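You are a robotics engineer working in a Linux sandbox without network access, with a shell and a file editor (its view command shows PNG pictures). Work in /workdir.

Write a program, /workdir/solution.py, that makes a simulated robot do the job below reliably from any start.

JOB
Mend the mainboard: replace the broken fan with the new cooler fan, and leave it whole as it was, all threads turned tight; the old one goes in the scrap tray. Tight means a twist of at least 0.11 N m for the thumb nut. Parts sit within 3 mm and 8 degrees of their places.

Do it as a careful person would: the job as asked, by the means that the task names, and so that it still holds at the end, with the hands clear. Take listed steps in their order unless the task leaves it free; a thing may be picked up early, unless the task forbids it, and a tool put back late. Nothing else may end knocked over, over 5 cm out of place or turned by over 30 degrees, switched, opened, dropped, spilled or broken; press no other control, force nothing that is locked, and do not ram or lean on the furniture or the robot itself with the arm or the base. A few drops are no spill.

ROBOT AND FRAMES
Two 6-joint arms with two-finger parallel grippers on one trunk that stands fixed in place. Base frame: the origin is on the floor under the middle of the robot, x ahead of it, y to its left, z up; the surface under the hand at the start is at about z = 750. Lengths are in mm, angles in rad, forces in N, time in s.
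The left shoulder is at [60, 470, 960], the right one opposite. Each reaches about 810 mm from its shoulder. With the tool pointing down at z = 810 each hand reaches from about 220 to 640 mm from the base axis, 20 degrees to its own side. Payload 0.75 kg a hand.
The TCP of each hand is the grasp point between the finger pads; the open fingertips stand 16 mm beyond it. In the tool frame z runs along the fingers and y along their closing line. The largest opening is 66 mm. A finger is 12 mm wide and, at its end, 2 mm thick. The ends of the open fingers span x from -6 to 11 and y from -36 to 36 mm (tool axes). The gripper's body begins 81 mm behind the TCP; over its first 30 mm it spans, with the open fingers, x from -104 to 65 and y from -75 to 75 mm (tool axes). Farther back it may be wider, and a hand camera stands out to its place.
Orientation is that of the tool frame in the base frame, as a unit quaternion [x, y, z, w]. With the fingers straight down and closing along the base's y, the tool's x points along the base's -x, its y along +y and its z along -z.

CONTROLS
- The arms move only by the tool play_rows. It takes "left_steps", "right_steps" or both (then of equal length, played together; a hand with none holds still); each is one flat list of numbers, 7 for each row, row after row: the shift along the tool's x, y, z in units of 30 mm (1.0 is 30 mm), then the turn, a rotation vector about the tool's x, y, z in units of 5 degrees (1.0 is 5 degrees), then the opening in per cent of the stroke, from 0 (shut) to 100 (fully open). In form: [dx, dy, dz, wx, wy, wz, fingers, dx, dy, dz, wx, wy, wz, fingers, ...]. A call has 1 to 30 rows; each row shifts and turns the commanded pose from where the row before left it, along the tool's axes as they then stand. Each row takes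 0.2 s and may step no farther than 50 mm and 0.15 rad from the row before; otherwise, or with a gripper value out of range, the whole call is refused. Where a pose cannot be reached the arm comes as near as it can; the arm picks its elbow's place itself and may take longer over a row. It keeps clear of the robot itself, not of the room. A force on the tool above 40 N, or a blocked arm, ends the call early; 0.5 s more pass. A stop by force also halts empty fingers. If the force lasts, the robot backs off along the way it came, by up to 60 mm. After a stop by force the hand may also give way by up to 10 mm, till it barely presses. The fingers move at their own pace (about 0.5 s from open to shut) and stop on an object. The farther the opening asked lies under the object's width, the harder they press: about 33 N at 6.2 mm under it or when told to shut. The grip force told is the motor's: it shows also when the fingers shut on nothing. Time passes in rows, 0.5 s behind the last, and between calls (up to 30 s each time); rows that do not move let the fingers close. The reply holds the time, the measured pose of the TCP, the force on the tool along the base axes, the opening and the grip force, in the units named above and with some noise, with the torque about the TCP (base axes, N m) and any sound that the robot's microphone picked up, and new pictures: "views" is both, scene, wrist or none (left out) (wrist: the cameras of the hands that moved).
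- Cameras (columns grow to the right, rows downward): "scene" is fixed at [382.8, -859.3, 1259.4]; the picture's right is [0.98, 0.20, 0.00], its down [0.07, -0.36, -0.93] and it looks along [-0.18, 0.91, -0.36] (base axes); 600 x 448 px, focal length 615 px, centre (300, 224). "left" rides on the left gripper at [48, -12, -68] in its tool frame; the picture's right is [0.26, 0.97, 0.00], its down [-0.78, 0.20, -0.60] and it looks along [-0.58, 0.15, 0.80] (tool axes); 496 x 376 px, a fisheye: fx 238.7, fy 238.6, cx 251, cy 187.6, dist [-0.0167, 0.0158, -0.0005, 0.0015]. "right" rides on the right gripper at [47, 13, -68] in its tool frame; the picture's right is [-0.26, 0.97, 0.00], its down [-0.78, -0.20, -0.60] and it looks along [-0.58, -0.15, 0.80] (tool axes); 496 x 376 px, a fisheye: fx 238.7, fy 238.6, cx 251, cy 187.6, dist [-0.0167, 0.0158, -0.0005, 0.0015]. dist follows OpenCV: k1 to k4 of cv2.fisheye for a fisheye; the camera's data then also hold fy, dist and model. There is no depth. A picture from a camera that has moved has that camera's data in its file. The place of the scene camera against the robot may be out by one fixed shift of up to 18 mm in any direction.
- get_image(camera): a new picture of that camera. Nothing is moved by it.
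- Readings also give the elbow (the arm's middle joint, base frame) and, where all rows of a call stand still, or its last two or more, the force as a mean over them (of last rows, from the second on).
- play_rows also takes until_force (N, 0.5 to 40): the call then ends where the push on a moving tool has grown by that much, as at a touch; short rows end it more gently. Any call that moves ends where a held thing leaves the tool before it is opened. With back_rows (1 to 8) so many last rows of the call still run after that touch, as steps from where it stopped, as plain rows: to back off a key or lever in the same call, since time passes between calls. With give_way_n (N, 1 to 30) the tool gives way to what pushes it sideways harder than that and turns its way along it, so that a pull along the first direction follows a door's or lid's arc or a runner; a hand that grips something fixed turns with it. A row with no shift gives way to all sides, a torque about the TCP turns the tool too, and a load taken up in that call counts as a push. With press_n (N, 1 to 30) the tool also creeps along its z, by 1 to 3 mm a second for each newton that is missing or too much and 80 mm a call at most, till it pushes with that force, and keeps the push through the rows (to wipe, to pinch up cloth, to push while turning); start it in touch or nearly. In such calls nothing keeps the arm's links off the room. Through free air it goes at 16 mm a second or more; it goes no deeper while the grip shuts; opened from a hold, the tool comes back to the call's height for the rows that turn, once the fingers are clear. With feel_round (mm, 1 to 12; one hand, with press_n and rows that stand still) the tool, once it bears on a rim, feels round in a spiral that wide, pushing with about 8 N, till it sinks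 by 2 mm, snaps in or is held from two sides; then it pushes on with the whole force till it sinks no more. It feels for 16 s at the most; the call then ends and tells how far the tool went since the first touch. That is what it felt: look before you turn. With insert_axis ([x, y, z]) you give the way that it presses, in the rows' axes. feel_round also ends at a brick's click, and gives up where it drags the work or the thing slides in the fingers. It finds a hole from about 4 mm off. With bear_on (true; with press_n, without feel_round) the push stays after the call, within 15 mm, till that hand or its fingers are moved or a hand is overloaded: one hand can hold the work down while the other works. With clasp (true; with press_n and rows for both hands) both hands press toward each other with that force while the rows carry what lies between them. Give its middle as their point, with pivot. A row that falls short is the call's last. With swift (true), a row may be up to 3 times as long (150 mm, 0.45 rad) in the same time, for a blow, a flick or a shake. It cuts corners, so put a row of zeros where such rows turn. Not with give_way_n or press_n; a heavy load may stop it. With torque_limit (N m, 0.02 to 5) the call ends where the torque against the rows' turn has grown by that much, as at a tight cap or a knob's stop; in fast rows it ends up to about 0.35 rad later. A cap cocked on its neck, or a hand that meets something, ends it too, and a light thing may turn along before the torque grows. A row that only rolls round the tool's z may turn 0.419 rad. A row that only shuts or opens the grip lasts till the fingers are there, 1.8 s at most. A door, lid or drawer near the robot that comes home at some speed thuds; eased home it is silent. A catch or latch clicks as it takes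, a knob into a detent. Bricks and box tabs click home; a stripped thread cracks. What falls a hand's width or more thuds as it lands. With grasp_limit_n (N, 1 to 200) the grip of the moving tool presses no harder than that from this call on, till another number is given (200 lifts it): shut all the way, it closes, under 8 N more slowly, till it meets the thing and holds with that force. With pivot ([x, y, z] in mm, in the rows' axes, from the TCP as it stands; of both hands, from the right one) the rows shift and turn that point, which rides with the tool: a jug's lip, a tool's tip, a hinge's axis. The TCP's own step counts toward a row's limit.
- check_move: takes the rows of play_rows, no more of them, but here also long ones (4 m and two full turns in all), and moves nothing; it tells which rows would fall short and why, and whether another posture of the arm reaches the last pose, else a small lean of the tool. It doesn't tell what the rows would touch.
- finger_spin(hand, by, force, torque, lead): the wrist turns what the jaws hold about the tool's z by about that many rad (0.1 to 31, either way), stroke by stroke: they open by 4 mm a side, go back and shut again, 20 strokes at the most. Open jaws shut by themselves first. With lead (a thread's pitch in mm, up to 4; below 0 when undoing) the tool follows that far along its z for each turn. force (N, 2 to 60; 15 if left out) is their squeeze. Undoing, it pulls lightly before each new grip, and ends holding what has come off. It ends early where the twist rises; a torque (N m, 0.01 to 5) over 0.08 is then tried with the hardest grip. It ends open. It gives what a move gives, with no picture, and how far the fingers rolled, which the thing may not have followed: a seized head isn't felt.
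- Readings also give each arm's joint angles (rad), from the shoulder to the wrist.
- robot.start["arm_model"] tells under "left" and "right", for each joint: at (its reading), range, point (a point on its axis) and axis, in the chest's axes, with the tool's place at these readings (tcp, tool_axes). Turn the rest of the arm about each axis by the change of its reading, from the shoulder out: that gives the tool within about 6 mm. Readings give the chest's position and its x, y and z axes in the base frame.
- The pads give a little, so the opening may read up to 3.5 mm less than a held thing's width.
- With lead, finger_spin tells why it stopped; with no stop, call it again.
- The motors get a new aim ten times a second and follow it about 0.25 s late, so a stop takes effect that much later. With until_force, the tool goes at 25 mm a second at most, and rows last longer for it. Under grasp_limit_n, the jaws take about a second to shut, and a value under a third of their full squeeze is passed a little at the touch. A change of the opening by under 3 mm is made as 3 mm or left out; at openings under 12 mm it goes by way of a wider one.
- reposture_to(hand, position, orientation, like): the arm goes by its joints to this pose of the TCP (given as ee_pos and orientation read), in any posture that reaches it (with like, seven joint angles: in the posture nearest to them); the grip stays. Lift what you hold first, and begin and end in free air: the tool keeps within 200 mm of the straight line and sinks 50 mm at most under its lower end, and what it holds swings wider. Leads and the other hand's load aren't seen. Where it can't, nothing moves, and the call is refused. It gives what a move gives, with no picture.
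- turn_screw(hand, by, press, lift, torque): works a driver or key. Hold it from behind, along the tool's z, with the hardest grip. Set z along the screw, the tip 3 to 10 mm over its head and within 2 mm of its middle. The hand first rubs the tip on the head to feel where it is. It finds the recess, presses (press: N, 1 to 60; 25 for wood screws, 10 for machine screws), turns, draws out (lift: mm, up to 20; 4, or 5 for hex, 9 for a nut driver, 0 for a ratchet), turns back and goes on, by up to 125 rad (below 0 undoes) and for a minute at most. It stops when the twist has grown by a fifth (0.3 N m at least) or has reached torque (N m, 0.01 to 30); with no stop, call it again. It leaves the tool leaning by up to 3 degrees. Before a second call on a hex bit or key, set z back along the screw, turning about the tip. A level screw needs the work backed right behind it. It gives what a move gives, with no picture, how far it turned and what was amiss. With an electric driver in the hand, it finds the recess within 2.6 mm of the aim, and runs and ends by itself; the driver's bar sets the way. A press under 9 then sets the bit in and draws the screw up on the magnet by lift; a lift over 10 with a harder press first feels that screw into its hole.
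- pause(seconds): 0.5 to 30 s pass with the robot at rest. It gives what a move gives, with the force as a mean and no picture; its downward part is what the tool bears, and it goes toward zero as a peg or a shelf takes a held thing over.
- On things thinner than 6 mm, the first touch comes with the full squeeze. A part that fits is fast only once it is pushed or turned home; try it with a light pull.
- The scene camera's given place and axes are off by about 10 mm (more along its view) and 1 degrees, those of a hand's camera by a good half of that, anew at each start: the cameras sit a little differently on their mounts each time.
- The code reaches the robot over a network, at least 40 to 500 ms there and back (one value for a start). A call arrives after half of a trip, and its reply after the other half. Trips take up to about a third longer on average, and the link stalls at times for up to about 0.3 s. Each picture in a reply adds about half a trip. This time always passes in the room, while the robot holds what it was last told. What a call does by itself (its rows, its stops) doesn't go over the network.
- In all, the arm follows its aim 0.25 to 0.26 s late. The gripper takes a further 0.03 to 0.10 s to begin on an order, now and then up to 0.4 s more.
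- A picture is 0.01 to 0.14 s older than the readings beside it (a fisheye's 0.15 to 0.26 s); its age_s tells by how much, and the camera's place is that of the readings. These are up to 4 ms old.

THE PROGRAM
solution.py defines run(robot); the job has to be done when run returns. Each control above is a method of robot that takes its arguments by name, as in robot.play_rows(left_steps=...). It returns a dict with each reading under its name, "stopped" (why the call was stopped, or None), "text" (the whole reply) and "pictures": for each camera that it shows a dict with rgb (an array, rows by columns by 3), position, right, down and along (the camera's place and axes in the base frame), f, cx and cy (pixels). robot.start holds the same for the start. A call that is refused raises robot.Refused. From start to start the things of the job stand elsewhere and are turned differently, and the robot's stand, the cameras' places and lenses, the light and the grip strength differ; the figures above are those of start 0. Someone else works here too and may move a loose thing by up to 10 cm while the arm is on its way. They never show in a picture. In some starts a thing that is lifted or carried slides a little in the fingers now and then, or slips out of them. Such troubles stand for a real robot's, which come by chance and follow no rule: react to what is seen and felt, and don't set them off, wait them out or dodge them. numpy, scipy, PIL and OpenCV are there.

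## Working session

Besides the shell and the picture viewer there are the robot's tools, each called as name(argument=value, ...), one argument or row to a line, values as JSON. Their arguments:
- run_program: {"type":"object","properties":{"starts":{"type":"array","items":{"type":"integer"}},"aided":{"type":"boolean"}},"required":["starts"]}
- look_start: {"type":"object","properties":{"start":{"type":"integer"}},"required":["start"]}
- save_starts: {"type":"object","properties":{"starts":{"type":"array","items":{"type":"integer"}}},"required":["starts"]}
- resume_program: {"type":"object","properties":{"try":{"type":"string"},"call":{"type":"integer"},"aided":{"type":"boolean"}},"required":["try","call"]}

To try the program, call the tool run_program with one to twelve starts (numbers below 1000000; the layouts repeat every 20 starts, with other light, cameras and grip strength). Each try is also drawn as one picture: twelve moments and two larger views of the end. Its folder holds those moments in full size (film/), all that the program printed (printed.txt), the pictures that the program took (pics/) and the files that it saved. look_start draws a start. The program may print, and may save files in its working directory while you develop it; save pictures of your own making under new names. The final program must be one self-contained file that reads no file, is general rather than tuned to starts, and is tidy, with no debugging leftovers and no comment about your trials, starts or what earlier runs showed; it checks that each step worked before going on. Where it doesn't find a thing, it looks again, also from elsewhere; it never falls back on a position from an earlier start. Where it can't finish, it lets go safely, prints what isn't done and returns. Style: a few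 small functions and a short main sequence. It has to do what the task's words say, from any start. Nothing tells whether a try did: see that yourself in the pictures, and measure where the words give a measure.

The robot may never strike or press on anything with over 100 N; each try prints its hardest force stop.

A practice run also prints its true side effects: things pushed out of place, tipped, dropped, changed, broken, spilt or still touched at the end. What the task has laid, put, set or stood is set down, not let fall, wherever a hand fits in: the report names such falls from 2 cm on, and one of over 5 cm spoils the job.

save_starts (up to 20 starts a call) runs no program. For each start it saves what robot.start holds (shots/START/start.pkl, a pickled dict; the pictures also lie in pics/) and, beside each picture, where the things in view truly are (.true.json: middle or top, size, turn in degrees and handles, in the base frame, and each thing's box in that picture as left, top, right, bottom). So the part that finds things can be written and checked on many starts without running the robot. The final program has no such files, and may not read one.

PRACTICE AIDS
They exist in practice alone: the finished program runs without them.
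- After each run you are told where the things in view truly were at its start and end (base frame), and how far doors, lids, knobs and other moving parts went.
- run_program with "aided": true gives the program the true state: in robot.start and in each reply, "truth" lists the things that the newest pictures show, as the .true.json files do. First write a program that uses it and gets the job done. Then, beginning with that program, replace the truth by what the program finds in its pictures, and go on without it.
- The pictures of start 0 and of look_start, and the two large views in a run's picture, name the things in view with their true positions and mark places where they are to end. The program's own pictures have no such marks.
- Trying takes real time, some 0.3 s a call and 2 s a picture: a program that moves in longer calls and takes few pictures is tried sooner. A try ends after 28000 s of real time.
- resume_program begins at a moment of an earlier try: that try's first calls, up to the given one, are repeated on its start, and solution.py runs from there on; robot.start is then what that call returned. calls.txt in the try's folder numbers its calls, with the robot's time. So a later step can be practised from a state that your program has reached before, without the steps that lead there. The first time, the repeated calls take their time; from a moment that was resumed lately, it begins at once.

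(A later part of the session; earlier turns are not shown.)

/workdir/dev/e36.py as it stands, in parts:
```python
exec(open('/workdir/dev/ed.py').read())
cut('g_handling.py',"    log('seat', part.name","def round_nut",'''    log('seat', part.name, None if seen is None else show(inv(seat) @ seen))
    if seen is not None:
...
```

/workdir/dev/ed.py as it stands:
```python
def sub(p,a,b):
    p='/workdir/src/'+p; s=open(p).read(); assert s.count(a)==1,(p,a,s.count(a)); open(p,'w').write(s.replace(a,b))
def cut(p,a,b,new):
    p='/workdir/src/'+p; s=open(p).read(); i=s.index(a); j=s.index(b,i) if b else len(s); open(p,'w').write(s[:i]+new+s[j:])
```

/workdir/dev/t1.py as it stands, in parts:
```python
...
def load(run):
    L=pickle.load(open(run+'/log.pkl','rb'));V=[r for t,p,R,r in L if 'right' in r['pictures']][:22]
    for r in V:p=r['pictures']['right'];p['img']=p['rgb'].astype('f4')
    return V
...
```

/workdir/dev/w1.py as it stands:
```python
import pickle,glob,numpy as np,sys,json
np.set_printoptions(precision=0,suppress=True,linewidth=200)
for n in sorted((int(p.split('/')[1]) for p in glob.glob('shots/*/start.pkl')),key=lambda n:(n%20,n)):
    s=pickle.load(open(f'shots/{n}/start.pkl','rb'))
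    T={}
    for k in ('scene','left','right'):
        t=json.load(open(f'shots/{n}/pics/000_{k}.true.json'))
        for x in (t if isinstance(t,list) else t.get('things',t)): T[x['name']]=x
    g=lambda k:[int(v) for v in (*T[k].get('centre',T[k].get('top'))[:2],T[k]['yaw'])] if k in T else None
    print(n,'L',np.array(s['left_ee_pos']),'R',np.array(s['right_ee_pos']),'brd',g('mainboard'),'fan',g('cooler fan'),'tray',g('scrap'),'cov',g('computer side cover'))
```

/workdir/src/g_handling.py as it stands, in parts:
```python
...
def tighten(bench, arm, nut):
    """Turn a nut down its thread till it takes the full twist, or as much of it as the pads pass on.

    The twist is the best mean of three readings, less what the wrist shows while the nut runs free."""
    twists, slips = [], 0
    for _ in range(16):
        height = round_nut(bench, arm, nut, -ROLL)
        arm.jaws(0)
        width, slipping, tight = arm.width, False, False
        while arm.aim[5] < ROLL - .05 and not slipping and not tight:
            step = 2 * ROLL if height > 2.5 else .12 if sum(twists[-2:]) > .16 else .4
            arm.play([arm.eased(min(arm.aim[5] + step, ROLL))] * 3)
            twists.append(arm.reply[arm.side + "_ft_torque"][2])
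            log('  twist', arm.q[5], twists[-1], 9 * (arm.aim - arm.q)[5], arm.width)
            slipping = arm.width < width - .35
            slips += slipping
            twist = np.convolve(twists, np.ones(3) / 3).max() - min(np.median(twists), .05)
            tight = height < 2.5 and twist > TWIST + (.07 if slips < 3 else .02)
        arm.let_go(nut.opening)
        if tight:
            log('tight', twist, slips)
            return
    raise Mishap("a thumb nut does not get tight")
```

```bash
cd /workdir; awk '/===== put_on thumb/{n++} n==1{print}' runs/038_start49/log.txt | grep "twist\|tight\|nut at\|seat\|shut\|peck" | cut -c1-120 | tail -48; cat dev/tw.py; grep -h " tight" runs/028*/log.txt runs/038*/log.txt | awk '{printf "%s/%s ",$3,$4}'
```

```text
1585 nut at 1.66
1588   twist -2.35 0.07 0.09 16.4
1590   twist -1.95 0.09 0.06 16.4
1591   twist -1.54 -0.05 0.0 16.4
1593   twist -1.15 0.06 0.09 16.4
1594   twist -0.75 -0.02 0.01 16.4
1596   twist -0.35 0.01 0.06 16.4
1598   twist 0.06 -0.03 -0.02 16.4
1599   twist 0.45 -0.01 0.05 16.4
1601   twist 0.85 0.02 0.03 16.4
1602   twist 1.25 0.05 0.07 16.4
1604   twist 1.65 0.02 0.02 16.4
1605   twist 2.05 -0.01 0.02 16.4
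1607   twist 2.45 0.0 0.03 16.4
1608   twist 2.75 0.03 0.04 16.4
1615 seat thumb nut [ 0.73  0.05  0.95  0.01  0.01 -0.  ]
1619 nut at 0.95
1622   twist -2.35 -0.01 0.04 16.8
1624   twist -1.95 0.01 0.02 16.8
1625   twist -1.55 0.0 0.03 16.8
1627   twist -1.16 0.07 0.1 16.8
1628   twist -0.75 0.08 0.07 16.8
1630   twist -0.35 0.02 0.01 16.8
1631   twist 0.04 0.04 0.13 16.8
1633   twist 0.44 0.14 0.09 16.8
1634   twist 0.56 0.09 0.09 16.8
1636   twist 0.67 0.18 0.18 16.8
1637   twist 0.8 0.12 0.13 16.8
1639   twist 0.92 0.13 0.12 16.8
1640   twist 1.03 0.12 0.16 16.4
1646 seat thumb nut [ 0.62  0.01  0.69  0.02 -0.02 -0.  ]
1650 nut at 0.69
1653   twist -2.64 0.14 0.12 16.4
1658 seat thumb nut [ 0.62 -0.    0.76  0.02 -0.02 -0.  ]
1662 nut at 0.76
1665   twist -2.64 0.08 0.14 16.4
1669 seat thumb nut [ 0.7   0.07  0.64  0.04 -0.   -0.  ]
1673 nut at 0.64
1676   twist -2.63 0.07 0.07 16.4
1680 seat thumb nut [ 0.61 -0.01  0.75  0.01 -0.01 -0.  ]
1689 nut at 0.75
1693   twist -2.38 0.21 0.24 16.4
1696 seat thumb nut [ 0.55  0.05  0.6   0.03 -0.03 -0.  ]
1698 nut at 0.6
1701   twist -2.65 0.2 0.18 16.8
1703   twist -2.53 0.2 0.2 16.8
1704 tight 0.16 6
1717 seat thumb nut [-0.19  0.13  0.5  -0.   -0.03 -0.  ]
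import sys,glob,numpy as np
for d in sorted(sum([glob.glob('/workdir/runs/'+a+'*') for a in sys.argv[1:]],[])):
    L=open(d+'/log.txt').read().splitlines();seq=[]
    def out():
        if not seq: return
        T=[s for s in seq if s!='|'];idle=np.median([t[1] for t in T[:20]]);idle2=np.median([t[2] for t in T[:20]])
        k=next((i for i,s in enumerate(seq) if s!='|' and s[1]>.15),len(seq))
        print(d.split('/')[-1],'idle %.2f %.2f'%(idle,idle2),' '.join('|' if s=='|' else '%.1f:%d/%d%s'%(s[0],100*s[1],100*s[2],'' if s[3]>16.2 else '(%.1f)'%s[3]) for s in seq[max(0,k-4):k+12]))
    for l in L:
        w=l.split()
        if w[1]=='=====': out();seq=[]
        if w[1]=='twist': seq.append(list(map(float,w[2:6])))
        if w[1]=='nut' and seq: seq.append('|')
    out()
0.19/0 0.19/0 0.2/0 0.19/0 0.16/3 0.22/2 0.24/0 0.19/0 0.19/1 0.14/3 0.22/0 0.19/0 0.18/3 0.19/0 0.19/0 0.2/0 0.22/1 0.19/1 0.19/0 0.21/1 0.22/0 0.24/0 0.18/0 0.2/0 0.2/0 0.18/0 0.19/1 0.2/0 0.19/0 0.25/0 0.18/1 0.2/0 0.19/0 0.2/0 0.16/6 0.18/0 0.23/1 0.25/0 0.21/0 0.23/0 0.21/0 0.22/0 0.19/0 0.2/0 0.19/1 0.19/0 
```

```bash
cd /workdir; python3 - <<'E'
import sys; sys.path.insert(0,'dev')
from ed import *
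sub('g_handling.py','(.07 if slips < 3 else .02)','(.07 if slips < 6 else .02)')
sub('g_handling.py','''    twists, slips = [], 0
    for _ in range(16):''','''    twists, slips = [], 0
    for _ in range(20):''')
E
python3 build.py dev/dbg.py
```

```text
1216 lines
```

save_starts(
  starts=[1065,1085,1105,1125,1145,1075,1095,1115,1135,1070,1090,1110,1130,1077,1097,1117,1137,1068,1088,1108],
)

```text
shots/1065: start.pkl, pics/000_scene.true.json, pics/000_right.true.json, pics/000_left.true.json
shots/1085: start.pkl, pics/000_scene.true.json, pics/000_right.true.json, pics/000_left.true.json
shots/1105: start.pkl, pics/000_scene.true.json, pics/000_right.true.json, pics/000_left.true.json
shots/1125: start.pkl, pics/000_scene.true.json, pics/000_right.true.json, pics/000_left.true.json
shots/1145: start.pkl, pics/000_scene.true.json, pics/000_right.true.json, pics/000_left.true.json
shots/1075: start.pkl, pics/000_scene.true.json, pics/000_right.true.json, pics/000_left.true.json
shots/1095: start.pkl, pics/000_scene.true.json, pics/000_right.true.json, pics/000_left.true.json
shots/1115: start.pkl, pics/000_scene.true.json, pics/000_right.true.json, pics/000_left.true.json
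shots/1135: start.pkl, pics/000_scene.true.json, pics/000_right.true.json, pics/000_left.true.json
shots/1070: start.pkl, pics/000_scene.true.json, pics/000_right.true.json, pics/000_left.true.json
shots/1090: start.pkl, pics/000_scene.true.json, pics/000_right.true.json, pics/000_left.true.json
shots/1110: start.pkl, pics/000_scene.true.json, pics/000_right.true.json, pics/000_left.true.json
shots/1130: start.pkl, pics/000_scene.true.json, pics/000_right.true.json, pics/000_left.true.json
shots/1077: start.pkl, pics/000_scene.true.json, pics/000_right.true.json, pics/000_left.true.json
shots/1097: start.pkl, pics/000_scene.true.json, pics/000_right.true.json, pics/000_left.true.json
shots/1117: start.pkl, pics/000_scene.true.json, pics/000_right.true.json, pics/000_left.true.json
shots/1137: start.pkl, pics/000_scene.true.json, pics/000_right.true.json, pics/000_left.true.json
shots/1068: start.pkl, pics/000_scene.true.json, pics/000_right.true.json, pics/000_left.true.json
shots/1088: start.pkl, pics/000_scene.true.json, pics/000_right.true.json, pics/000_left.true.json
shots/1108: start.pkl, pics/000_scene.true.json, pics/000_right.true.json, pics/000_left.true.json
```

```bash
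cd /workdir; python3 dev/w1.py | grep "L \[ 395" | cut -c1-160; python3 dev/w7.py; python3 - <<'E'
import pickle,glob,numpy as np,cv2
rows=[]
for n in sorted(int(p.split('/')[1]) for p in glob.glob('shots/*/start.pkl')):
    s=pickle.load(open(f'shots/{n}/start.pkl','rb')); r=[n]
    for k in ('left','right'):
        im=s['pictures'][k]['rgb'].astype('f4'); g=im.mean(2)
        noise=np.median(abs(g-cv2.medianBlur(g,5))[20:110,150:350])
        d=cv2.GaussianBlur(g,(0,0),.6); gr=np.hypot(*np.gradient(d)); wide=np.hypot(*np.gradient(cv2.GaussianBlur(g,(0,0),2)))
        m=wide>np.percentile(wide,98)
        r+=[noise,np.percentile(gr[m],90)/np.percentile(wide[m],90)]
    rows.append(r)
R=np.array(rows)
for name,c in (('left',1),('right',3)):
    print(name,'noisy',[(int(R[i,0]),round(R[i,c],1)) for i in np.argsort(-R[:,c])[:6]],'median',np.median(R[:,c]))
    print(name,'soft',[(int(R[i,0]),round(R[i,c+1],2)) for i in np.argsort(R[:,c+1])[:6]],'median',np.median(R[:,c+1]).round(2))
E
```

```text
1005 L [ 395.  471. 1035.] R [ 352. -395. 1104.] brd [396, -343, -96] fan [406, -118, -76] tray [413, 64, 71] cov [781, 620, -87]
1045 L [ 395.  471. 1035.] R [ 337. -416. 1061.] brd [396, -343, -96] fan [406, -118, -76] tray [413, 64, 71] cov [780, 620, -87]
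1105 L [ 395.  470. 1035.] R [ 307. -348. 1061.] brd [396, -343, -96] fan [406, -118, -76] tray [413, 64, 71] cov [781, 620, -87]
35 L [ 395.  471. 1035.] R [ 262. -409. 1026.] brd [297, -286, -87] fan [372, -90, -89] tray [314, 104, -2] cov [680, 670, -87]
1035 L [ 395.  471. 1035.] R [ 271. -391. 1038.] brd [297, -286, -87] fan [372, -90, -89] tray [314, 104, -2] cov [680, 670, -87]
1095 L [ 395.  471. 1035.] R [ 378. -393. 1093.] brd [297, -286, -87] fan [372, -90, -89] tray [314, 104, -2] cov [681, 670, -87]
1077 L [ 395.  470. 1035.] R [ 362. -382. 1095.] brd [346, -263, -84] fan [390, -45, -86] tray [340, 135, -92] cov None
1097 L [ 395.  470. 1035.] R [ 335. -356. 1025.] brd [346, -263, -84] fan [390, -45, -86] tray [340, 135, -92] cov None
left dark [(1045, 88, 69, 55), (1105, 115, 91, 77), (1035, 112, 91, 82), (1095, 115, 92, 81), (1097, 116, 105, 102), (1077, 146, 118, 95), (1005, 164, 130, 103)]
left bright [(1025, 255, 235, 179, 0), (1001, 253, 230, 183, 0), (1145, 255, 228, 172, 0), (1046, 255, 226, 174, 0), (1012, 255, 222, 169, 0), (1070, 254, 223, 167, 0), (1125, 255, 224, 162, 0), (1058, 255, 218, 159, 0), (9, 254, 216, 162, 0)]
left cold [(1097, 116, 105, 102), (1050, 154, 134, 129), (1042, 196, 185, 148), (1035, 112, 91, 82), (1018, 233, 213, 170)] warm [(1002, 205, 162, 113), (1019, 238, 184, 131), (1110, 213, 168, 117), (1022, 253, 189, 131)]
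right dark [(1075, 178, 151, 112), (2, 181, 154, 115), (35, 184, 155, 114), (1049, 195, 158, 117), (36, 197, 160, 118), (1055, 194, 163, 123), (1010, 209, 163, 114)]
right bright [(1, 255, 252, 198, 0), (9, 255, 247, 199, 0), (1070, 249, 244, 201, 0), (1005, 255, 240, 190, 0), (1027, 255, 239, 178, 0), (1042, 255, 233, 172, 0), (1117, 255, 225, 176, 0), (1018, 255, 223, 173, 0), (3, 255, 224, 171, 0)]
right cold [(1070, 249, 244, 201), (9, 255, 247, 199), (1, 255, 252, 198), (1005, 255, 240, 190), (6, 229, 210, 169)] warm [(1004, 224, 175, 123), (1010, 209, 163, 114), (1011, 249, 187, 135), (1026, 250, 189, 133)]
left noisy [(1005, np.float64(2.0)), (1004, np.float64(1.7)), (1027, np.float64(1.7)), (1052, np.float64(1.7)), (1130, np.float64(1.7)), (6, np.float64(1.7))] median 1.0
left soft [(1002, np.float64(1.58)), (1075, np.float64(1.61)), (1042, np.float64(1.63)), (1035, np.float64(1.65)), (39, np.float64(1.66)), (2, np.float64(1.67))] median 2.0
right noisy [(1014, np.float64(2.0)), (1125, np.float64(2.0)), (1015, np.float64(1.7)), (5, np.float64(1.7)), (1059, np.float64(1.7)), (1108, np.float64(1.7))] median 1.0
right soft [(25, np.float64(1.69)), (1070, np.float64(1.7)), (21, np.float64(1.7)), (1016, np.float64(1.74)), (0, np.float64(1.75)), (1017, np.float64(1.75))] median 2.06
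```

run_program(
  starts=[1005,1105,1095,1077,1097,1070,1075,1042,1027,1014,1001,1002],
  aided=true,
)

```text
start 1005: the program ran to its end; ended at 1853 s after 979 calls; force stops 0; side effects: none; picture: runs/040_start1005/film.png
truly, at the start (base frame, mm): mainboard middle [396.0, -343.0, 805.0], turned -96.0 degrees; cooler fan middle [406.0, -118.0, 757.0], turned -76.0 degrees; air duct middle [396.0, -343.0, 820.0], turned -96.0 degrees; dust filter middle [396.0, -343.0, 831.0], turned -96.0 degrees; fan grille middle [396.0, -343.0, 840.0], turned -96.0 degrees; brass spacer middle [378.0, -321.0, 849.0], turned -96.0 degrees; brass spacer middle [413.0, -365.0, 849.0], turned -96.0 degrees; thumb nut middle [378.0, -321.0, 860.0], turned -96.0 degrees; thumb nut middle [413.0, -365.0, 860.0], turned -96.0 degrees; broken fan middle [396.0, -343.0, 805.0], turned -96.0 degrees; scrap top [413.0, 64.0, 754.0], turned 71.0 degrees; flat screwdriver middle [620.0, 480.0, 1295.0], turned -90.0 degrees; hard drive middle [593.0, -366.0, 760.0], turned -91.0 degrees; torch middle [730.0, 480.0, 1302.0], turned -78.0 degrees; hard drive middle [592.0, -495.0, 760.0], turned -89.0 degrees; computer side cover middle [781.0, 620.0, 905.0], turned -87.0 degrees
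truly, at the end (base frame, mm): mainboard middle [394.0, -342.0, 805.0], turned -96.0 degrees; cooler fan middle [393.0, -342.0, 805.0], turned -96.0 degrees; air duct middle [393.0, -342.0, 820.0], turned -96.0 degrees; dust filter middle [393.0, -342.0, 831.0], turned -96.0 degrees; fan grille middle [393.0, -342.0, 840.0], turned -96.0 degrees; brass spacer middle [376.0, -320.0, 849.0], turned -96.0 degrees; brass spacer middle [411.0, -364.0, 849.0], turned -96.0 degrees; thumb nut middle [376.0, -320.0, 860.0], turned 178.0 degrees; thumb nut middle [411.0, -364.0, 860.0], turned -120.0 degrees; broken fan middle [419.0, 58.0, 761.0], turned -96.0 degrees; scrap top [414.0, 63.0, 754.0], turned 71.0 degrees; cross screwdriver middle [535.0, -655.0, 765.0], turned -86.0 degrees; hard drive middle [592.0, -495.0, 760.0], turned -89.0 degrees; hard drive middle [593.0, -366.0, 760.0], turned -91.0 degrees; scrap tray middle [414.0, 63.0, 765.0], turned 71.0 degrees; usb stick middle [600.0, -670.0, 754.0], turned -80.0 degrees
truly, parts that move: dock clone button slides from 0 (shut) to 2 (open) mm: -0 at the start, -0 to -0 on the way, -0 at the end; label print button slides from 0 (shut) to 2 (open) mm: -0 at the start, -0 to -0 on the way, -0 at the end; dock test button slides from 0 (shut) to 2 (open) mm: -0 at the start, -0 to -0 on the way, -0 at the end
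The fan is replaced and both thumb nuts are tight.

start 1105: the program ran to its end; ended at 1517 s after 1005 calls; force stops 0; side effects: none; picture: runs/040_start1105/film.png
truly, at the start (base frame, mm): mainboard middle [396.0, -343.0, 805.0], turned -96.0 degrees; cooler fan middle [406.0, -118.0, 757.0], turned -76.0 degrees; air duct middle [396.0, -343.0, 820.0], turned -96.0 degrees; dust filter middle [396.0, -343.0, 831.0], turned -96.0 degrees; fan grille middle [396.0, -343.0, 840.0], turned -96.0 degrees; brass spacer middle [378.0, -321.0, 849.0], turned -96.0 degrees; brass spacer middle [413.0, -365.0, 849.0], turned -96.0 degrees; thumb nut middle [378.0, -321.0, 860.0], turned -96.0 degrees; thumb nut middle [413.0, -365.0, 860.0], turned -96.0 degrees; broken fan middle [396.0, -343.0, 805.0], turned -96.0 degrees; scrap top [413.0, 64.0, 754.0], turned 71.0 degrees; flat screwdriver middle [620.0, 480.0, 1295.0], turned -90.0 degrees; hard drive middle [593.0, -366.0, 760.0], turned -91.0 degrees; torch middle [730.0, 480.0, 1302.0], turned -78.0 degrees; hard drive middle [592.0, -235.0, 760.0], turned -89.0 degrees; computer side cover middle [781.0, 620.0, 905.0], turned -87.0 degrees
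truly, at the end (base frame, mm): mainboard middle [392.0, -342.0, 805.0], turned -96.0 degrees; cooler fan middle [392.0, -342.0, 805.0], turned -96.0 degrees; air duct middle [392.0, -342.0, 820.0], turned -96.0 degrees; dust filter middle [392.0, -343.0, 831.0], turned -96.0 degrees; fan grille middle [393.0, -342.0, 840.0], turned -96.0 degrees; brass spacer middle [375.0, -320.0, 849.0], turned -97.0 degrees; brass spacer middle [410.0, -365.0, 849.0], turned -98.0 degrees; thumb nut middle [374.0, -320.0, 860.0], turned 125.0 degrees; thumb nut middle [410.0, -364.0, 860.0], turned -125.0 degrees; broken fan middle [413.0, 62.0, 761.0], turned -96.0 degrees; scrap top [413.0, 63.0, 754.0], turned 71.0 degrees; cross screwdriver middle [535.0, -655.0, 765.0], turned -86.0 degrees; hard drive middle [592.0, -495.0, 760.0], turned -89.0 degrees; hard drive middle [593.0, -366.0, 760.0], turned -91.0 degrees; scrap tray middle [413.0, 63.0, 765.0], turned 71.0 degrees; usb stick middle [600.0, -670.0, 754.0], turned -80.0 degrees
truly, parts that move: dock clone button slides from 0 (shut) to 2 (open) mm: -0 at the start, -0 to -0 on the way, -0 at the end; label print button slides from 0 (shut) to 2 (open) mm: -0 at the start, -0 to -0 on the way, -0 at the end; dock test button slides from 0 (shut) to 2 (open) mm: -0 at the start, -0 to -0 on the way, -0 at the end
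The fan is replaced and both thumb nuts are tight.

start 1095: the program ran to its end; ended at 1450 s after 911 calls; force stops 0; side effects: none; picture: runs/040_start1095/film.png
truly, at the start (base frame, mm): mainboard middle [297.0, -286.0, 805.0], turned -87.0 degrees; cooler fan middle [372.0, -90.0, 757.0], turned -89.0 degrees; air duct middle [297.0, -286.0, 820.0], turned -87.0 degrees; dust filter middle [297.0, -286.0, 831.0], turned -87.0 degrees; fan grille middle [297.0, -286.0, 840.0], turned -87.0 degrees; brass spacer middle [276.0, -267.0, 849.0], turned -87.0 degrees; brass spacer middle [318.0, -305.0, 849.0], turned -87.0 degrees; thumb nut middle [276.0, -267.0, 860.0], turned -87.0 degrees; thumb nut middle [318.0, -305.0, 860.0], turned -87.0 degrees; broken fan middle [297.0, -286.0, 805.0], turned -87.0 degrees; scrap top [314.0, 104.0, 754.0], turned -2.0 degrees; hard drive middle [492.0, -445.0, 760.0], turned -89.0 degrees; hard drive middle [493.0, -316.0, 760.0], turned -91.0 degrees; computer side cover middle [681.0, 670.0, 905.0], turned -87.0 degrees; label print button middle [655.0, -370.0, 822.0], slid to -0.0 (shut 0.0, open 2.0); paper ball middle [588.0, 262.0, 768.0]
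truly, at the end (base frame, mm): mainboard middle [293.0, -290.0, 805.0], turned -86.0 degrees; cooler fan middle [293.0, -290.0, 805.0], turned -86.0 degrees; air duct middle [293.0, -290.0, 820.0], turned -87.0 degrees; dust filter middle [293.0, -289.0, 831.0], turned -86.0 degrees; fan grille middle [293.0, -290.0, 840.0], turned -86.0 degrees; brass spacer middle [271.0, -271.0, 849.0], turned -87.0 degrees; brass spacer middle [315.0, -308.0, 849.0], turned -85.0 degrees; thumb nut middle [272.0, -271.0, 860.0], turned -175.0 degrees; thumb nut middle [314.0, -308.0, 860.0], turned 137.0 degrees; broken fan middle [312.0, 102.0, 761.0], turned -87.0 degrees; scrap top [314.0, 104.0, 754.0], turned -2.0 degrees; cross screwdriver middle [435.0, -605.0, 765.0], turned -86.0 degrees; hard drive middle [492.0, -445.0, 760.0], turned -89.0 degrees; usb stick middle [500.0, -620.0, 754.0], turned -80.0 degrees; dock clone button middle [559.0, -535.0, 777.0], slid to -0.0 (shut 0.0, open 2.0); scrap tray middle [314.0, 104.0, 765.0], turned -2.0 degrees
truly, parts that move: label print button slides from 0 (shut) to 2 (open) mm: -0 at the start, -0 to -0 on the way, -0 at the end; dock clone button slides from 0 (shut) to 2 (open) mm: -0 at the start, -0 to -0 on the way, -0 at the end; dock test button slides from 0 (shut) to 2 (open) mm: -0 at the start, -0 to -0 on the way, -0 at the end; dock erase button slides from 0 (shut) to 2 (open) mm: -0 at the start, -0 to -0 on the way, -0 at the end
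The fan is replaced and both thumb nuts are tight.

start 1077: the program ran to its end; ended at 1733 s after 922 calls; force stops 0; side effects: none; picture: runs/040_start1077/film.png
truly, at the start (base frame, mm): mainboard middle [346.0, -263.0, 805.0], turned -84.0 degrees; cooler fan middle [390.0, -45.0, 757.0], turned -86.0 degrees; air duct middle [346.0, -263.0, 820.0], turned -84.0 degrees; dust filter middle [346.0, -263.0, 831.0], turned -84.0 degrees; fan grille middle [346.0, -263.0, 840.0], turned -84.0 degrees; brass spacer middle [324.0, -246.0, 849.0], turned -84.0 degrees; brass spacer middle [368.0, -281.0, 849.0], turned -84.0 degrees; thumb nut middle [324.0, -246.0, 860.0], turned -84.0 degrees; thumb nut middle [368.0, -281.0, 860.0], turned -84.0 degrees; broken fan middle [346.0, -263.0, 805.0], turned -84.0 degrees; scrap top [340.0, 135.0, 754.0], turned -92.0 degrees; hard drive middle [542.0, -445.0, 760.0], turned -89.0 degrees; hard drive middle [543.0, -316.0, 760.0], turned -91.0 degrees; torch middle [680.0, 530.0, 1302.0], turned -78.0 degrees; case screw middle [550.0, 205.0, 768.0], turned -70.0 degrees; cross screwdriver middle [485.0, -605.0, 765.0], turned -86.0 degrees
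truly, at the end (base frame, mm): mainboard middle [344.0, -264.0, 805.0], turned -84.0 degrees; cooler fan middle [344.0, -263.0, 805.0], turned -84.0 degrees; air duct middle [344.0, -264.0, 820.0], turned -84.0 degrees; dust filter middle [344.0, -264.0, 831.0], turned -84.0 degrees; fan grille middle [344.0, -264.0, 840.0], turned -84.0 degrees; brass spacer middle [322.0, -246.0, 849.0], turned -85.0 degrees; brass spacer middle [365.0, -282.0, 849.0], turned -85.0 degrees; thumb nut middle [322.0, -246.0, 860.0], turned 152.0 degrees; thumb nut middle [366.0, -282.0, 860.0], turned -164.0 degrees; broken fan middle [341.0, 132.0, 761.0], turned -83.0 degrees; scrap top [340.0, 135.0, 754.0], turned -92.0 degrees; cross screwdriver middle [485.0, -605.0, 765.0], turned -86.0 degrees; scrap tray middle [340.0, 135.0, 765.0], turned -92.0 degrees; hard drive middle [542.0, -445.0, 760.0], turned -89.0 degrees; usb stick middle [550.0, -620.0, 754.0], turned -80.0 degrees; dock clone button middle [609.0, -535.0, 777.0], slid to -0.0 (shut 0.0, open 2.0)
truly, parts that move: dock clone button slides from 0 (shut) to 2 (open) mm: -0 at the start, -0 to -0 on the way, -0 at the end; dock test button slides from 0 (shut) to 2 (open) mm: -0 at the start, -0 to -0 on the way, -0 at the end; dock erase button slides from 0 (shut) to 2 (open) mm: -0 at the start, -0 to -0 on the way, -0 at the end
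The fan is replaced and both thumb nuts are tight.

start 1097: the program ran to its end; ended at 1528 s after 991 calls; force stops 0; side effects: none; picture: runs/040_start1097/film.png
truly, at the start (base frame, mm): mainboard middle [346.0, -263.0, 805.0], turned -84.0 degrees; cooler fan middle [390.0, -45.0, 757.0], turned -86.0 degrees; air duct middle [346.0, -263.0, 820.0], turned -84.0 degrees; dust filter middle [346.0, -263.0, 831.0], turned -84.0 degrees; fan grille middle [346.0, -263.0, 840.0], turned -84.0 degrees; brass spacer middle [324.0, -246.0, 849.0], turned -84.0 degrees; brass spacer middle [368.0, -281.0, 849.0], turned -84.0 degrees; thumb nut middle [324.0, -246.0, 860.0], turned -84.0 degrees; thumb nut middle [368.0, -281.0, 860.0], turned -84.0 degrees; broken fan middle [346.0, -263.0, 805.0], turned -84.0 degrees; scrap top [340.0, 135.0, 754.0], turned -92.0 degrees; hard drive middle [543.0, -316.0, 760.0], turned -91.0 degrees; hard drive middle [542.0, -445.0, 760.0], turned -89.0 degrees; hard drive middle [542.0, -185.0, 760.0], turned -88.0 degrees; cross screwdriver middle [485.0, -605.0, 765.0], turned -86.0 degrees; case screw middle [550.0, 205.0, 768.0], turned -70.0 degrees
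truly, at the end (base frame, mm): mainboard middle [343.0, -265.0, 805.0], turned -83.0 degrees; cooler fan middle [342.0, -265.0, 805.0], turned -84.0 degrees; air duct middle [342.0, -265.0, 820.0], turned -84.0 degrees; dust filter middle [343.0, -265.0, 831.0], turned -84.0 degrees; fan grille middle [343.0, -265.0, 840.0], turned -84.0 degrees; brass spacer middle [321.0, -247.0, 849.0], turned -84.0 degrees; brass spacer middle [365.0, -282.0, 849.0], turned -84.0 degrees; thumb nut middle [321.0, -247.0, 860.0], turned -171.0 degrees; thumb nut middle [365.0, -282.0, 860.0], turned -159.0 degrees; broken fan middle [343.0, 134.0, 761.0], turned -84.0 degrees; scrap top [340.0, 135.0, 754.0], turned -92.0 degrees; cross screwdriver middle [485.0, -605.0, 765.0], turned -86.0 degrees; scrap tray middle [340.0, 135.0, 765.0], turned -92.0 degrees; hard drive middle [542.0, -445.0, 760.0], turned -89.0 degrees; usb stick middle [550.0, -620.0, 754.0], turned -80.0 degrees; dock clone button middle [609.0, -535.0, 777.0], slid to -0.0 (shut 0.0, open 2.0)
truly, parts that move: dock clone button slides from 0 (shut) to 2 (open) mm: -0 at the start, -0 to -0 on the way, -0 at the end; dock erase button slides from 0 (shut) to 2 (open) mm: -0 at the start, -0 to -0 on the way, -0 at the end; dock test button slides from 0 (shut) to 2 (open) mm: -0 at the start, -0 to -0 on the way, -0 at the end; label print button slides from 0 (shut) to 2 (open) mm: -0 at the start, -0 to -0 on the way, -0 at the end
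The fan is replaced and both thumb nuts are tight.

start 1070: the program ran to its end; ended at 1620 s after 1033 calls; force stops 0; side effects: none; picture: runs/040_start1070/film.png
truly, at the start (base frame, mm): mainboard middle [450.0, -266.0, 805.0], turned -88.0 degrees; cooler fan middle [504.0, -41.0, 757.0], turned -83.0 degrees; air duct middle [450.0, -266.0, 820.0], turned -88.0 degrees; dust filter middle [450.0, -266.0, 831.0], turned -88.0 degrees; fan grille middle [450.0, -266.0, 840.0], turned -88.0 degrees; brass spacer middle [430.0, -247.0, 849.0], turned -88.0 degrees; brass spacer middle [471.0, -285.0, 849.0], turned -88.0 degrees; thumb nut middle [430.0, -247.0, 860.0], turned -88.0 degrees; thumb nut middle [471.0, -285.0, 860.0], turned -88.0 degrees; broken fan middle [450.0, -266.0, 805.0], turned -88.0 degrees; scrap top [440.0, 135.0, 754.0], turned -92.0 degrees; scrap tray middle [440.0, 135.0, 765.0], turned -92.0 degrees; hard drive middle [643.0, -316.0, 760.0], turned -91.0 degrees; hard drive middle [642.0, -445.0, 760.0], turned -89.0 degrees
truly, at the end (base frame, mm): mainboard middle [448.0, -265.0, 805.0], turned -88.0 degrees; cooler fan middle [448.0, -265.0, 805.0], turned -88.0 degrees; air duct middle [448.0, -265.0, 820.0], turned -88.0 degrees; dust filter middle [448.0, -265.0, 831.0], turned -88.0 degrees; fan grille middle [448.0, -265.0, 840.0], turned -88.0 degrees; brass spacer middle [428.0, -246.0, 849.0], turned -68.0 degrees; brass spacer middle [469.0, -285.0, 849.0], turned -100.0 degrees; thumb nut middle [428.0, -246.0, 860.0], turned 143.0 degrees; thumb nut middle [469.0, -285.0, 860.0], turned -177.0 degrees; broken fan middle [441.0, 136.0, 761.0], turned -88.0 degrees; scrap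 top [440.0, 141.0, 754.0], turned -92.0 degrees; scrap tray middle [440.0, 141.0, 765.0], turned -92.0 degrees; cross screwdriver middle [585.0, -605.0, 765.0], turned -86.0 degrees; hard drive middle [642.0, -445.0, 760.0], turned -89.0 degrees; usb stick middle [650.0, -620.0, 754.0], turned -80.0 degrees; hard drive middle [643.0, -316.0, 760.0], turned -91.0 degrees
truly, parts that move: dock clone button slides from 0 (shut) to 2 (open) mm: -0 at the start, -0 to -0 on the way, -0 at the end; label print button slides from 0 (shut) to 2 (open) mm: -0 at the start, -0 to -0 on the way, -0 at the end; dock test button slides from 0 (shut) to 2 (open) mm: -0 at the start, -0 to -0 on the way, -0 at the end
The fan is replaced and both thumb nuts are tight.

start 1075: the program ran to its end; ended at 1584 s after 993 calls; force stops 0; side effects: none; picture: runs/040_start1075/film.png
truly, at the start (base frame, mm): mainboard middle [297.0, -286.0, 805.0], turned -87.0 degrees; cooler fan middle [372.0, -90.0, 757.0], turned -89.0 degrees; air duct middle [297.0, -286.0, 820.0], turned -87.0 degrees; dust filter middle [297.0, -286.0, 831.0], turned -87.0 degrees; fan grille middle [297.0, -286.0, 840.0], turned -87.0 degrees; brass spacer middle [276.0, -267.0, 849.0], turned -87.0 degrees; brass spacer middle [318.0, -305.0, 849.0], turned -87.0 degrees; thumb nut middle [276.0, -267.0, 860.0], turned -87.0 degrees; thumb nut middle [318.0, -305.0, 860.0], turned -87.0 degrees; broken fan middle [297.0, -286.0, 805.0], turned -87.0 degrees; scrap top [314.0, 104.0, 754.0], turned -2.0 degrees; scrap tray middle [314.0, 104.0, 765.0], turned -2.0 degrees; hard drive middle [492.0, -445.0, 760.0], turned -89.0 degrees; cross screwdriver middle [435.0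, -605.0, 765.0], turned -86.0 degrees; dock clone button middle [559.0, -535.0, 777.0], slid to -0.0 (shut 0.0, open 2.0); patch lead middle [502.0, 9.0, 753.0]
truly, at the end (base frame, mm): mainboard middle [292.0, -290.0, 805.0], turned -89.0 degrees; cooler fan middle [292.0, -290.0, 805.0], turned -89.0 degrees; air duct middle [292.0, -290.0, 820.0], turned -89.0 degrees; dust filter middle [292.0, -290.0, 831.0], turned -89.0 degrees; fan grille middle [292.0, -290.0, 840.0], turned -89.0 degrees; brass spacer middle [271.0, -271.0, 849.0], turned -90.0 degrees; brass spacer middle [312.0, -311.0, 849.0], turned -83.0 degrees; thumb nut middle [271.0, -271.0, 860.0], turned -178.0 degrees; thumb nut middle [312.0, -310.0, 860.0], turned -172.0 degrees; broken fan middle [310.0, 104.0, 761.0], turned -87.0 degrees; scrap top [314.0, 104.0, 754.0], turned -2.0 degrees; cross screwdriver middle [435.0, -605.0, 765.0], turned -86.0 degrees; hard drive middle [492.0, -445.0, 760.0], turned -89.0 degrees; usb stick middle [500.0, -620.0, 754.0], turned -80.0 degrees; dock clone button middle [559.0, -535.0, 777.0], slid to -0.0 (shut 0.0, open 2.0); scrap tray middle [314.0, 104.0, 765.0], turned -2.0 degrees
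truly, parts that move: dock clone button slides from 0 (shut) to 2 (open) mm: -0 at the start, -0 to -0 on the way, -0 at the end; dock test button slides from 0 (shut) to 2 (open) mm: -0 at the start, -0 to -0 on the way, -0 at the end; label print button slides from 0 (shut) to 2 (open) mm: -0 at the start, -0 to -0 on the way, -0 at the end; dock erase button slides from 0 (shut) to 2 (open) mm: -0 at the start, -0 to -0 on the way, -0 at the end
The fan is replaced and both thumb nuts are tight.

start 1042: the program ran to its end; ended at 1535 s after 1069 calls; force stops 0; side effects: none; picture: runs/040_start1042/film.png
truly, at the start (base frame, mm): mainboard middle [394.0, -153.0, 805.0], turned -89.0 degrees; cooler fan middle [399.0, 84.0, 757.0], turned -80.0 degrees; air duct middle [394.0, -153.0, 820.0], turned -89.0 degrees; dust filter middle [394.0, -153.0, 831.0], turned -89.0 degrees; fan grille middle [394.0, -153.0, 840.0], turned -89.0 degrees; brass spacer middle [373.0, -134.0, 849.0], turned -89.0 degrees; brass spacer middle [414.0, -173.0, 849.0], turned -89.0 degrees; thumb nut middle [373.0, -134.0, 860.0], turned -89.0 degrees; thumb nut middle [414.0, -173.0, 860.0], turned -89.0 degrees; broken fan middle [394.0, -153.0, 805.0], turned -89.0 degrees; scrap top [403.0, 200.0, 754.0], turned -158.0 degrees; scrap tray middle [403.0, 200.0, 765.0], turned -158.0 degrees; hard drive middle [592.0, -345.0, 760.0], turned -89.0 degrees; cross screwdriver middle [535.0, -505.0, 765.0], turned -86.0 degrees; hard drive middle [593.0, -216.0, 760.0], turned -91.0 degrees; hard drive middle [592.0, -85.0, 760.0], turned -89.0 degrees
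truly, at the end (base frame, mm): mainboard middle [393.0, -154.0, 805.0], turned -90.0 degrees; cooler fan middle [392.0, -155.0, 805.0], turned -90.0 degrees; air duct middle [392.0, -155.0, 820.0], turned -90.0 degrees; dust filter middle [393.0, -155.0, 831.0], turned -90.0 degrees; fan grille middle [393.0, -155.0, 840.0], turned -90.0 degrees; brass spacer middle [372.0, -135.0, 849.0], turned -90.0 degrees; brass spacer middle [413.0, -174.0, 849.0], turned -90.0 degrees; thumb nut middle [373.0, -134.0, 860.0], turned 135.0 degrees; thumb nut middle [413.0, -174.0, 860.0], turned -165.0 degrees; broken fan middle [401.0, 203.0, 761.0], turned -90.0 degrees; cross screwdriver middle [535.0, -505.0, 765.0], turned -86.0 degrees; scrap tray middle [402.0, 206.0, 765.0], turned -158.0 degrees; usb stick middle [600.0, -520.0, 754.0], turned -80.0 degrees; hard drive middle [592.0, -345.0, 760.0], turned -89.0 degrees; dock test button middle [659.0, -480.0, 777.0], slid to -0.0 (shut 0.0, open 2.0); dock erase button middle [659.0, -525.0, 777.0], slid to -0.0 (shut 0.0, open 2.0)
truly, parts that move: dock clone button slides from 0 (shut) to 2 (open) mm: -0 at the start, -0 to -0 on the way, -0 at the end; dock test button slides from 0 (shut) to 2 (open) mm: -0 at the start, -0 to -0 on the way, -0 at the end; dock erase button slides from 0 (shut) to 2 (open) mm: -0 at the start, -0 to -0 on the way, -0 at the end; label print button slides from 0 (shut) to 2 (open) mm: -0 at the start, -0 to -0 on the way, -0 at the end
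The fan is replaced and both thumb nuts are tight.

start 1027: the program ran to its end; ended at 1550 s after 997 calls; force stops 0; side effects: none; picture: runs/040_start1027/film.png
truly, at the start (base frame, mm): mainboard middle [325.0, -176.0, 805.0], turned -83.0 degrees; cooler fan middle [367.0, 8.0, 757.0], turned -79.0 degrees; air duct middle [325.0, -176.0, 820.0], turned -83.0 degrees; dust filter middle [325.0, -176.0, 831.0], turned -83.0 degrees; fan grille middle [325.0, -176.0, 840.0], turned -83.0 degrees; brass spacer middle [303.0, -158.0, 849.0], turned -83.0 degrees; brass spacer middle [348.0, -193.0, 849.0], turned -83.0 degrees; thumb nut middle [303.0, -158.0, 860.0], turned -83.0 degrees; thumb nut middle [348.0, -193.0, 860.0], turned -83.0 degrees; broken fan middle [325.0, -176.0, 805.0], turned -83.0 degrees; scrap top [340.0, 135.0, 754.0], turned -92.0 degrees; scrap tray middle [340.0, 135.0, 765.0], turned -92.0 degrees; patch lead middle [552.0, 9.0, 753.0]; hard drive middle [542.0, -185.0, 760.0], turned -88.0 degrees; case screw middle [522.0, 173.0, 768.0], turned 10.0 degrees; hard drive middle [543.0, -316.0, 760.0], turned -91.0 degrees
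truly, at the end (base frame, mm): mainboard middle [322.0, -178.0, 805.0], turned -82.0 degrees; cooler fan middle [322.0, -178.0, 805.0], turned -82.0 degrees; air duct middle [322.0, -178.0, 820.0], turned -82.0 degrees; dust filter middle [322.0, -178.0, 831.0], turned -82.0 degrees; fan grille middle [322.0, -178.0, 840.0], turned -82.0 degrees; brass spacer middle [299.0, -161.0, 849.0], turned -82.0 degrees; brass spacer middle [345.0, -195.0, 849.0], turned -78.0 degrees; thumb nut middle [300.0, -161.0, 860.0], turned -169.0 degrees; thumb nut middle [345.0, -195.0, 860.0], turned -176.0 degrees; broken fan middle [344.0, 132.0, 761.0], turned -82.0 degrees; scrap top [340.0, 135.0, 754.0], turned -92.0 degrees; cross screwdriver middle [485.0, -605.0, 765.0], turned -86.0 degrees; hard drive middle [542.0, -445.0, 760.0], turned -89.0 degrees; scrap tray middle [340.0, 135.0, 765.0], turned -92.0 degrees; usb stick middle [550.0, -620.0, 754.0], turned -80.0 degrees; dock clone button middle [609.0, -535.0, 777.0], slid to -0.0 (shut 0.0, open 2.0)
truly, parts that move: dock clone button slides from 0 (shut) to 2 (open) mm: -0 at the start, -0 to -0 on the way, -0 at the end; dock test button slides from 0 (shut) to 2 (open) mm: -0 at the start, -0 to -0 on the way, -0 at the end; label print button slides from 0 (shut) to 2 (open) mm: -0 at the start, -0 to -0 on the way, -0 at the end
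The fan is replaced and both thumb nuts are tight.

start 1014: the program ran to its end; ended at 1782 s after 1081 calls; force stops 0; side effects: none; picture: runs/040_start1014/film.png
truly, at the start (base frame, mm): mainboard middle [331.0, -149.0, 805.0], turned -103.0 degrees; cooler fan middle [370.0, 155.0, 757.0], turned -82.0 degrees; air duct middle [331.0, -149.0, 820.0], turned -103.0 degrees; dust filter middle [331.0, -149.0, 831.0], turned -103.0 degrees; fan grille middle [331.0, -149.0, 840.0], turned -103.0 degrees; brass spacer middle [316.0, -125.0, 849.0], turned -103.0 degrees; brass spacer middle [346.0, -173.0, 849.0], turned -103.0 degrees; thumb nut middle [316.0, -125.0, 860.0], turned -103.0 degrees; thumb nut middle [346.0, -173.0, 860.0], turned -103.0 degrees; broken fan middle [331.0, -149.0, 805.0], turned -103.0 degrees; scrap top [345.0, 249.0, 754.0], turned -172.0 degrees; scrap tray middle [345.0, 249.0, 765.0], turned -172.0 degrees; hard drive middle [542.0, -35.0, 760.0], turned -88.0 degrees; patch lead middle [552.0, 159.0, 753.0]; hard drive middle [543.0, -166.0, 760.0], turned -91.0 degrees; right patch plug middle [618.0, 60.0, 757.0], turned -90.0 degrees
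truly, at the end (base frame, mm): mainboard middle [329.0, -152.0, 805.0], turned -103.0 degrees; cooler fan middle [329.0, -152.0, 805.0], turned -103.0 degrees; air duct middle [329.0, -152.0, 820.0], turned -103.0 degrees; dust filter middle [329.0, -152.0, 831.0], turned -103.0 degrees; fan grille middle [328.0, -152.0, 840.0], turned -103.0 degrees; brass spacer middle [344.0, -176.0, 849.0], turned -101.0 degrees; thumb nut middle [314.0, -128.0, 860.0], turned 97.0 degrees; thumb nut middle [344.0, -176.0, 860.0], turned 105.0 degrees; broken fan middle [346.0, 250.0, 761.0], turned -103.0 degrees; scrap tray middle [348.0, 254.0, 765.0], turned -172.0 degrees; cross screwdriver middle [485.0, -455.0, 765.0], turned -86.0 degrees; usb stick middle [550.0, -470.0, 754.0], turned -80.0 degrees; memory module middle [490.0, -669.0, 752.0], turned 2.0 degrees; dock erase button middle [609.0, -475.0, 777.0], slid to -0.0 (shut 0.0, open 2.0); dock test button middle [609.0, -430.0, 777.0], slid to -0.0 (shut 0.0, open 2.0); hard drive middle [542.0, -295.0, 760.0], turned -89.0 degrees
truly, parts that move: dock erase button slides from 0 (shut) to 2 (open) mm: -0 at the start, -0 to -0 on the way, -0 at the end; dock test button slides from 0 (shut) to 2 (open) mm: -0 at the start, -0 to -0 on the way, -0 at the end; dock clone button slides from 0 (shut) to 2 (open) mm: -0 at the start, -0 to -0 on the way, -0 at the end; label print button slides from 0 (shut) to 2 (open) mm: -0 at the start, -0 to -0 on the way, -0 at the end
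The fan is replaced and both thumb nuts are tight.

start 1001: the program ran to its end; ended at 1803 s after 1059 calls; force stops 0; side effects: none; picture: runs/040_start1001/film.png
truly, at the start (base frame, mm): mainboard middle [326.0, -135.0, 805.0], turned -95.0 degrees; cooler fan middle [387.0, 30.0, 757.0], turned -86.0 degrees; air duct middle [326.0, -135.0, 820.0], turned -95.0 degrees; dust filter middle [326.0, -135.0, 831.0], turned -95.0 degrees; fan grille middle [326.0, -135.0, 840.0], turned -95.0 degrees; brass spacer middle [308.0, -113.0, 849.0], turned -95.0 degrees; brass spacer middle [344.0, -157.0, 849.0], turned -95.0 degrees; thumb nut middle [308.0, -113.0, 860.0], turned -95.0 degrees; thumb nut middle [344.0, -157.0, 860.0], turned -95.0 degrees; broken fan middle [326.0, -135.0, 805.0], turned -95.0 degrees; scrap top [340.0, 185.0, 754.0], turned -92.0 degrees; scrap tray middle [340.0, 185.0, 765.0], turned -92.0 degrees; hard drive middle [542.0, -395.0, 760.0], turned -89.0 degrees; hard drive middle [543.0, -266.0, 760.0], turned -91.0 degrees; cross screwdriver middle [485.0, -555.0, 765.0], turned -86.0 degrees; dock clone button middle [609.0, -485.0, 777.0], slid to -0.0 (shut 0.0, open 2.0)
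truly, at the end (base frame, mm): mainboard middle [323.0, -137.0, 805.0], turned -95.0 degrees; cooler fan middle [323.0, -138.0, 805.0], turned -95.0 degrees; air duct middle [323.0, -138.0, 820.0], turned -95.0 degrees; dust filter middle [323.0, -138.0, 831.0], turned -95.0 degrees; fan grille middle [323.0, -138.0, 840.0], turned -95.0 degrees; brass spacer middle [342.0, -159.0, 849.0], turned -95.0 degrees; thumb nut middle [342.0, -159.0, 860.0], turned 156.0 degrees; broken fan middle [348.0, 188.0, 761.0], turned -95.0 degrees; scrap top [340.0, 185.0, 754.0], turned -92.0 degrees; cross screwdriver middle [485.0, -555.0, 765.0], turned -86.0 degrees; scrap tray middle [340.0, 185.0, 765.0], turned -92.0 degrees; hard drive middle [542.0, -395.0, 760.0], turned -89.0 degrees; usb stick middle [550.0, -570.0, 754.0], turned -80.0 degrees; dock clone button middle [609.0, -485.0, 777.0], slid to -0.0 (shut 0.0, open 2.0); dock test button middle [609.0, -530.0, 777.0], slid to -0.0 (shut 0.0, open 2.0); dock erase button middle [609.0, -575.0, 777.0], slid to -0.0 (shut 0.0, open 2.0)
truly, parts that move: dock clone button slides from 0 (shut) to 2 (open) mm: -0 at the start, -0 to -0 on the way, -0 at the end; dock test button slides from 0 (shut) to 2 (open) mm: -0 at the start, -0 to -0 on the way, -0 at the end; label print button slides from 0 (shut) to 2 (open) mm: -0 at the start, -0 to -0 on the way, -0 at the end; dock erase button slides from 0 (shut) to 2 (open) mm: -0 at the start, -0 to -0 on the way, -0 at the end
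The fan is replaced and both thumb nuts are tight.

start 1002: the program ran to its end; ended at 1838 s after 1146 calls; force stops 0; side effects: none; picture: runs/040_start1002/film.png
truly, at the start (base frame, mm): mainboard middle [394.0, -153.0, 805.0], turned -89.0 degrees; cooler fan middle [399.0, 84.0, 757.0], turned -80.0 degrees; air duct middle [394.0, -153.0, 820.0], turned -89.0 degrees; dust filter middle [394.0, -153.0, 831.0], turned -89.0 degrees; fan grille middle [394.0, -153.0, 840.0], turned -89.0 degrees; brass spacer middle [373.0, -134.0, 849.0], turned -89.0 degrees; brass spacer middle [414.0, -173.0, 849.0], turned -89.0 degrees; thumb nut middle [373.0, -134.0, 860.0], turned -89.0 degrees; thumb nut middle [414.0, -173.0, 860.0], turned -89.0 degrees; broken fan middle [394.0, -153.0, 805.0], turned -89.0 degrees; scrap top [403.0, 200.0, 754.0], turned -158.0 degrees; scrap tray middle [403.0, 200.0, 765.0], turned -158.0 degrees; hard drive middle [592.0, -85.0, 760.0], turned -89.0 degrees; patch lead middle [603.0, 109.0, 753.0]; right patch plug middle [668.0, 10.0, 757.0], turned -90.0 degrees; left patch plug middle [668.0, 110.0, 757.0], turned -90.0 degrees
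truly, at the end (base frame, mm): mainboard middle [393.0, -154.0, 805.0], turned -89.0 degrees; cooler fan middle [392.0, -153.0, 805.0], turned -89.0 degrees; air duct middle [392.0, -153.0, 820.0], turned -89.0 degrees; dust filter middle [392.0, -154.0, 831.0], turned -89.0 degrees; fan grille middle [392.0, -154.0, 840.0], turned -89.0 degrees; brass spacer middle [372.0, -134.0, 849.0], turned -90.0 degrees; brass spacer middle [413.0, -174.0, 849.0], turned -89.0 degrees; thumb nut middle [372.0, -134.0, 860.0], turned 130.0 degrees; thumb nut middle [413.0, -174.0, 860.0], turned 125.0 degrees; broken fan middle [399.0, 205.0, 761.0], turned -90.0 degrees; scrap top [403.0, 206.0, 754.0], turned -158.0 degrees; cross screwdriver middle [535.0, -505.0, 765.0], turned -86.0 degrees; scrap tray middle [403.0, 206.0, 765.0], turned -158.0 degrees; usb stick middle [600.0, -520.0, 754.0], turned -80.0 degrees; memory module middle [540.0, -720.0, 752.0], turned 2.0 degrees; dock test button middle [659.0, -480.0, 777.0], slid to -0.0 (shut 0.0, open 2.0)
truly, parts that move: dock test button slides from 0 (shut) to 2 (open) mm: -0 at the start, -0 to -0 on the way, -0 at the end; dock clone button slides from 0 (shut) to 2 (open) mm: -0 at the start, -0 to -0 on the way, -0 at the end; dock erase button slides from 0 (shut) to 2 (open) mm: -0 at the start, -0 to -0 on the way, -0 at the end
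The fan is replaced and both thumb nuts are tight.
```

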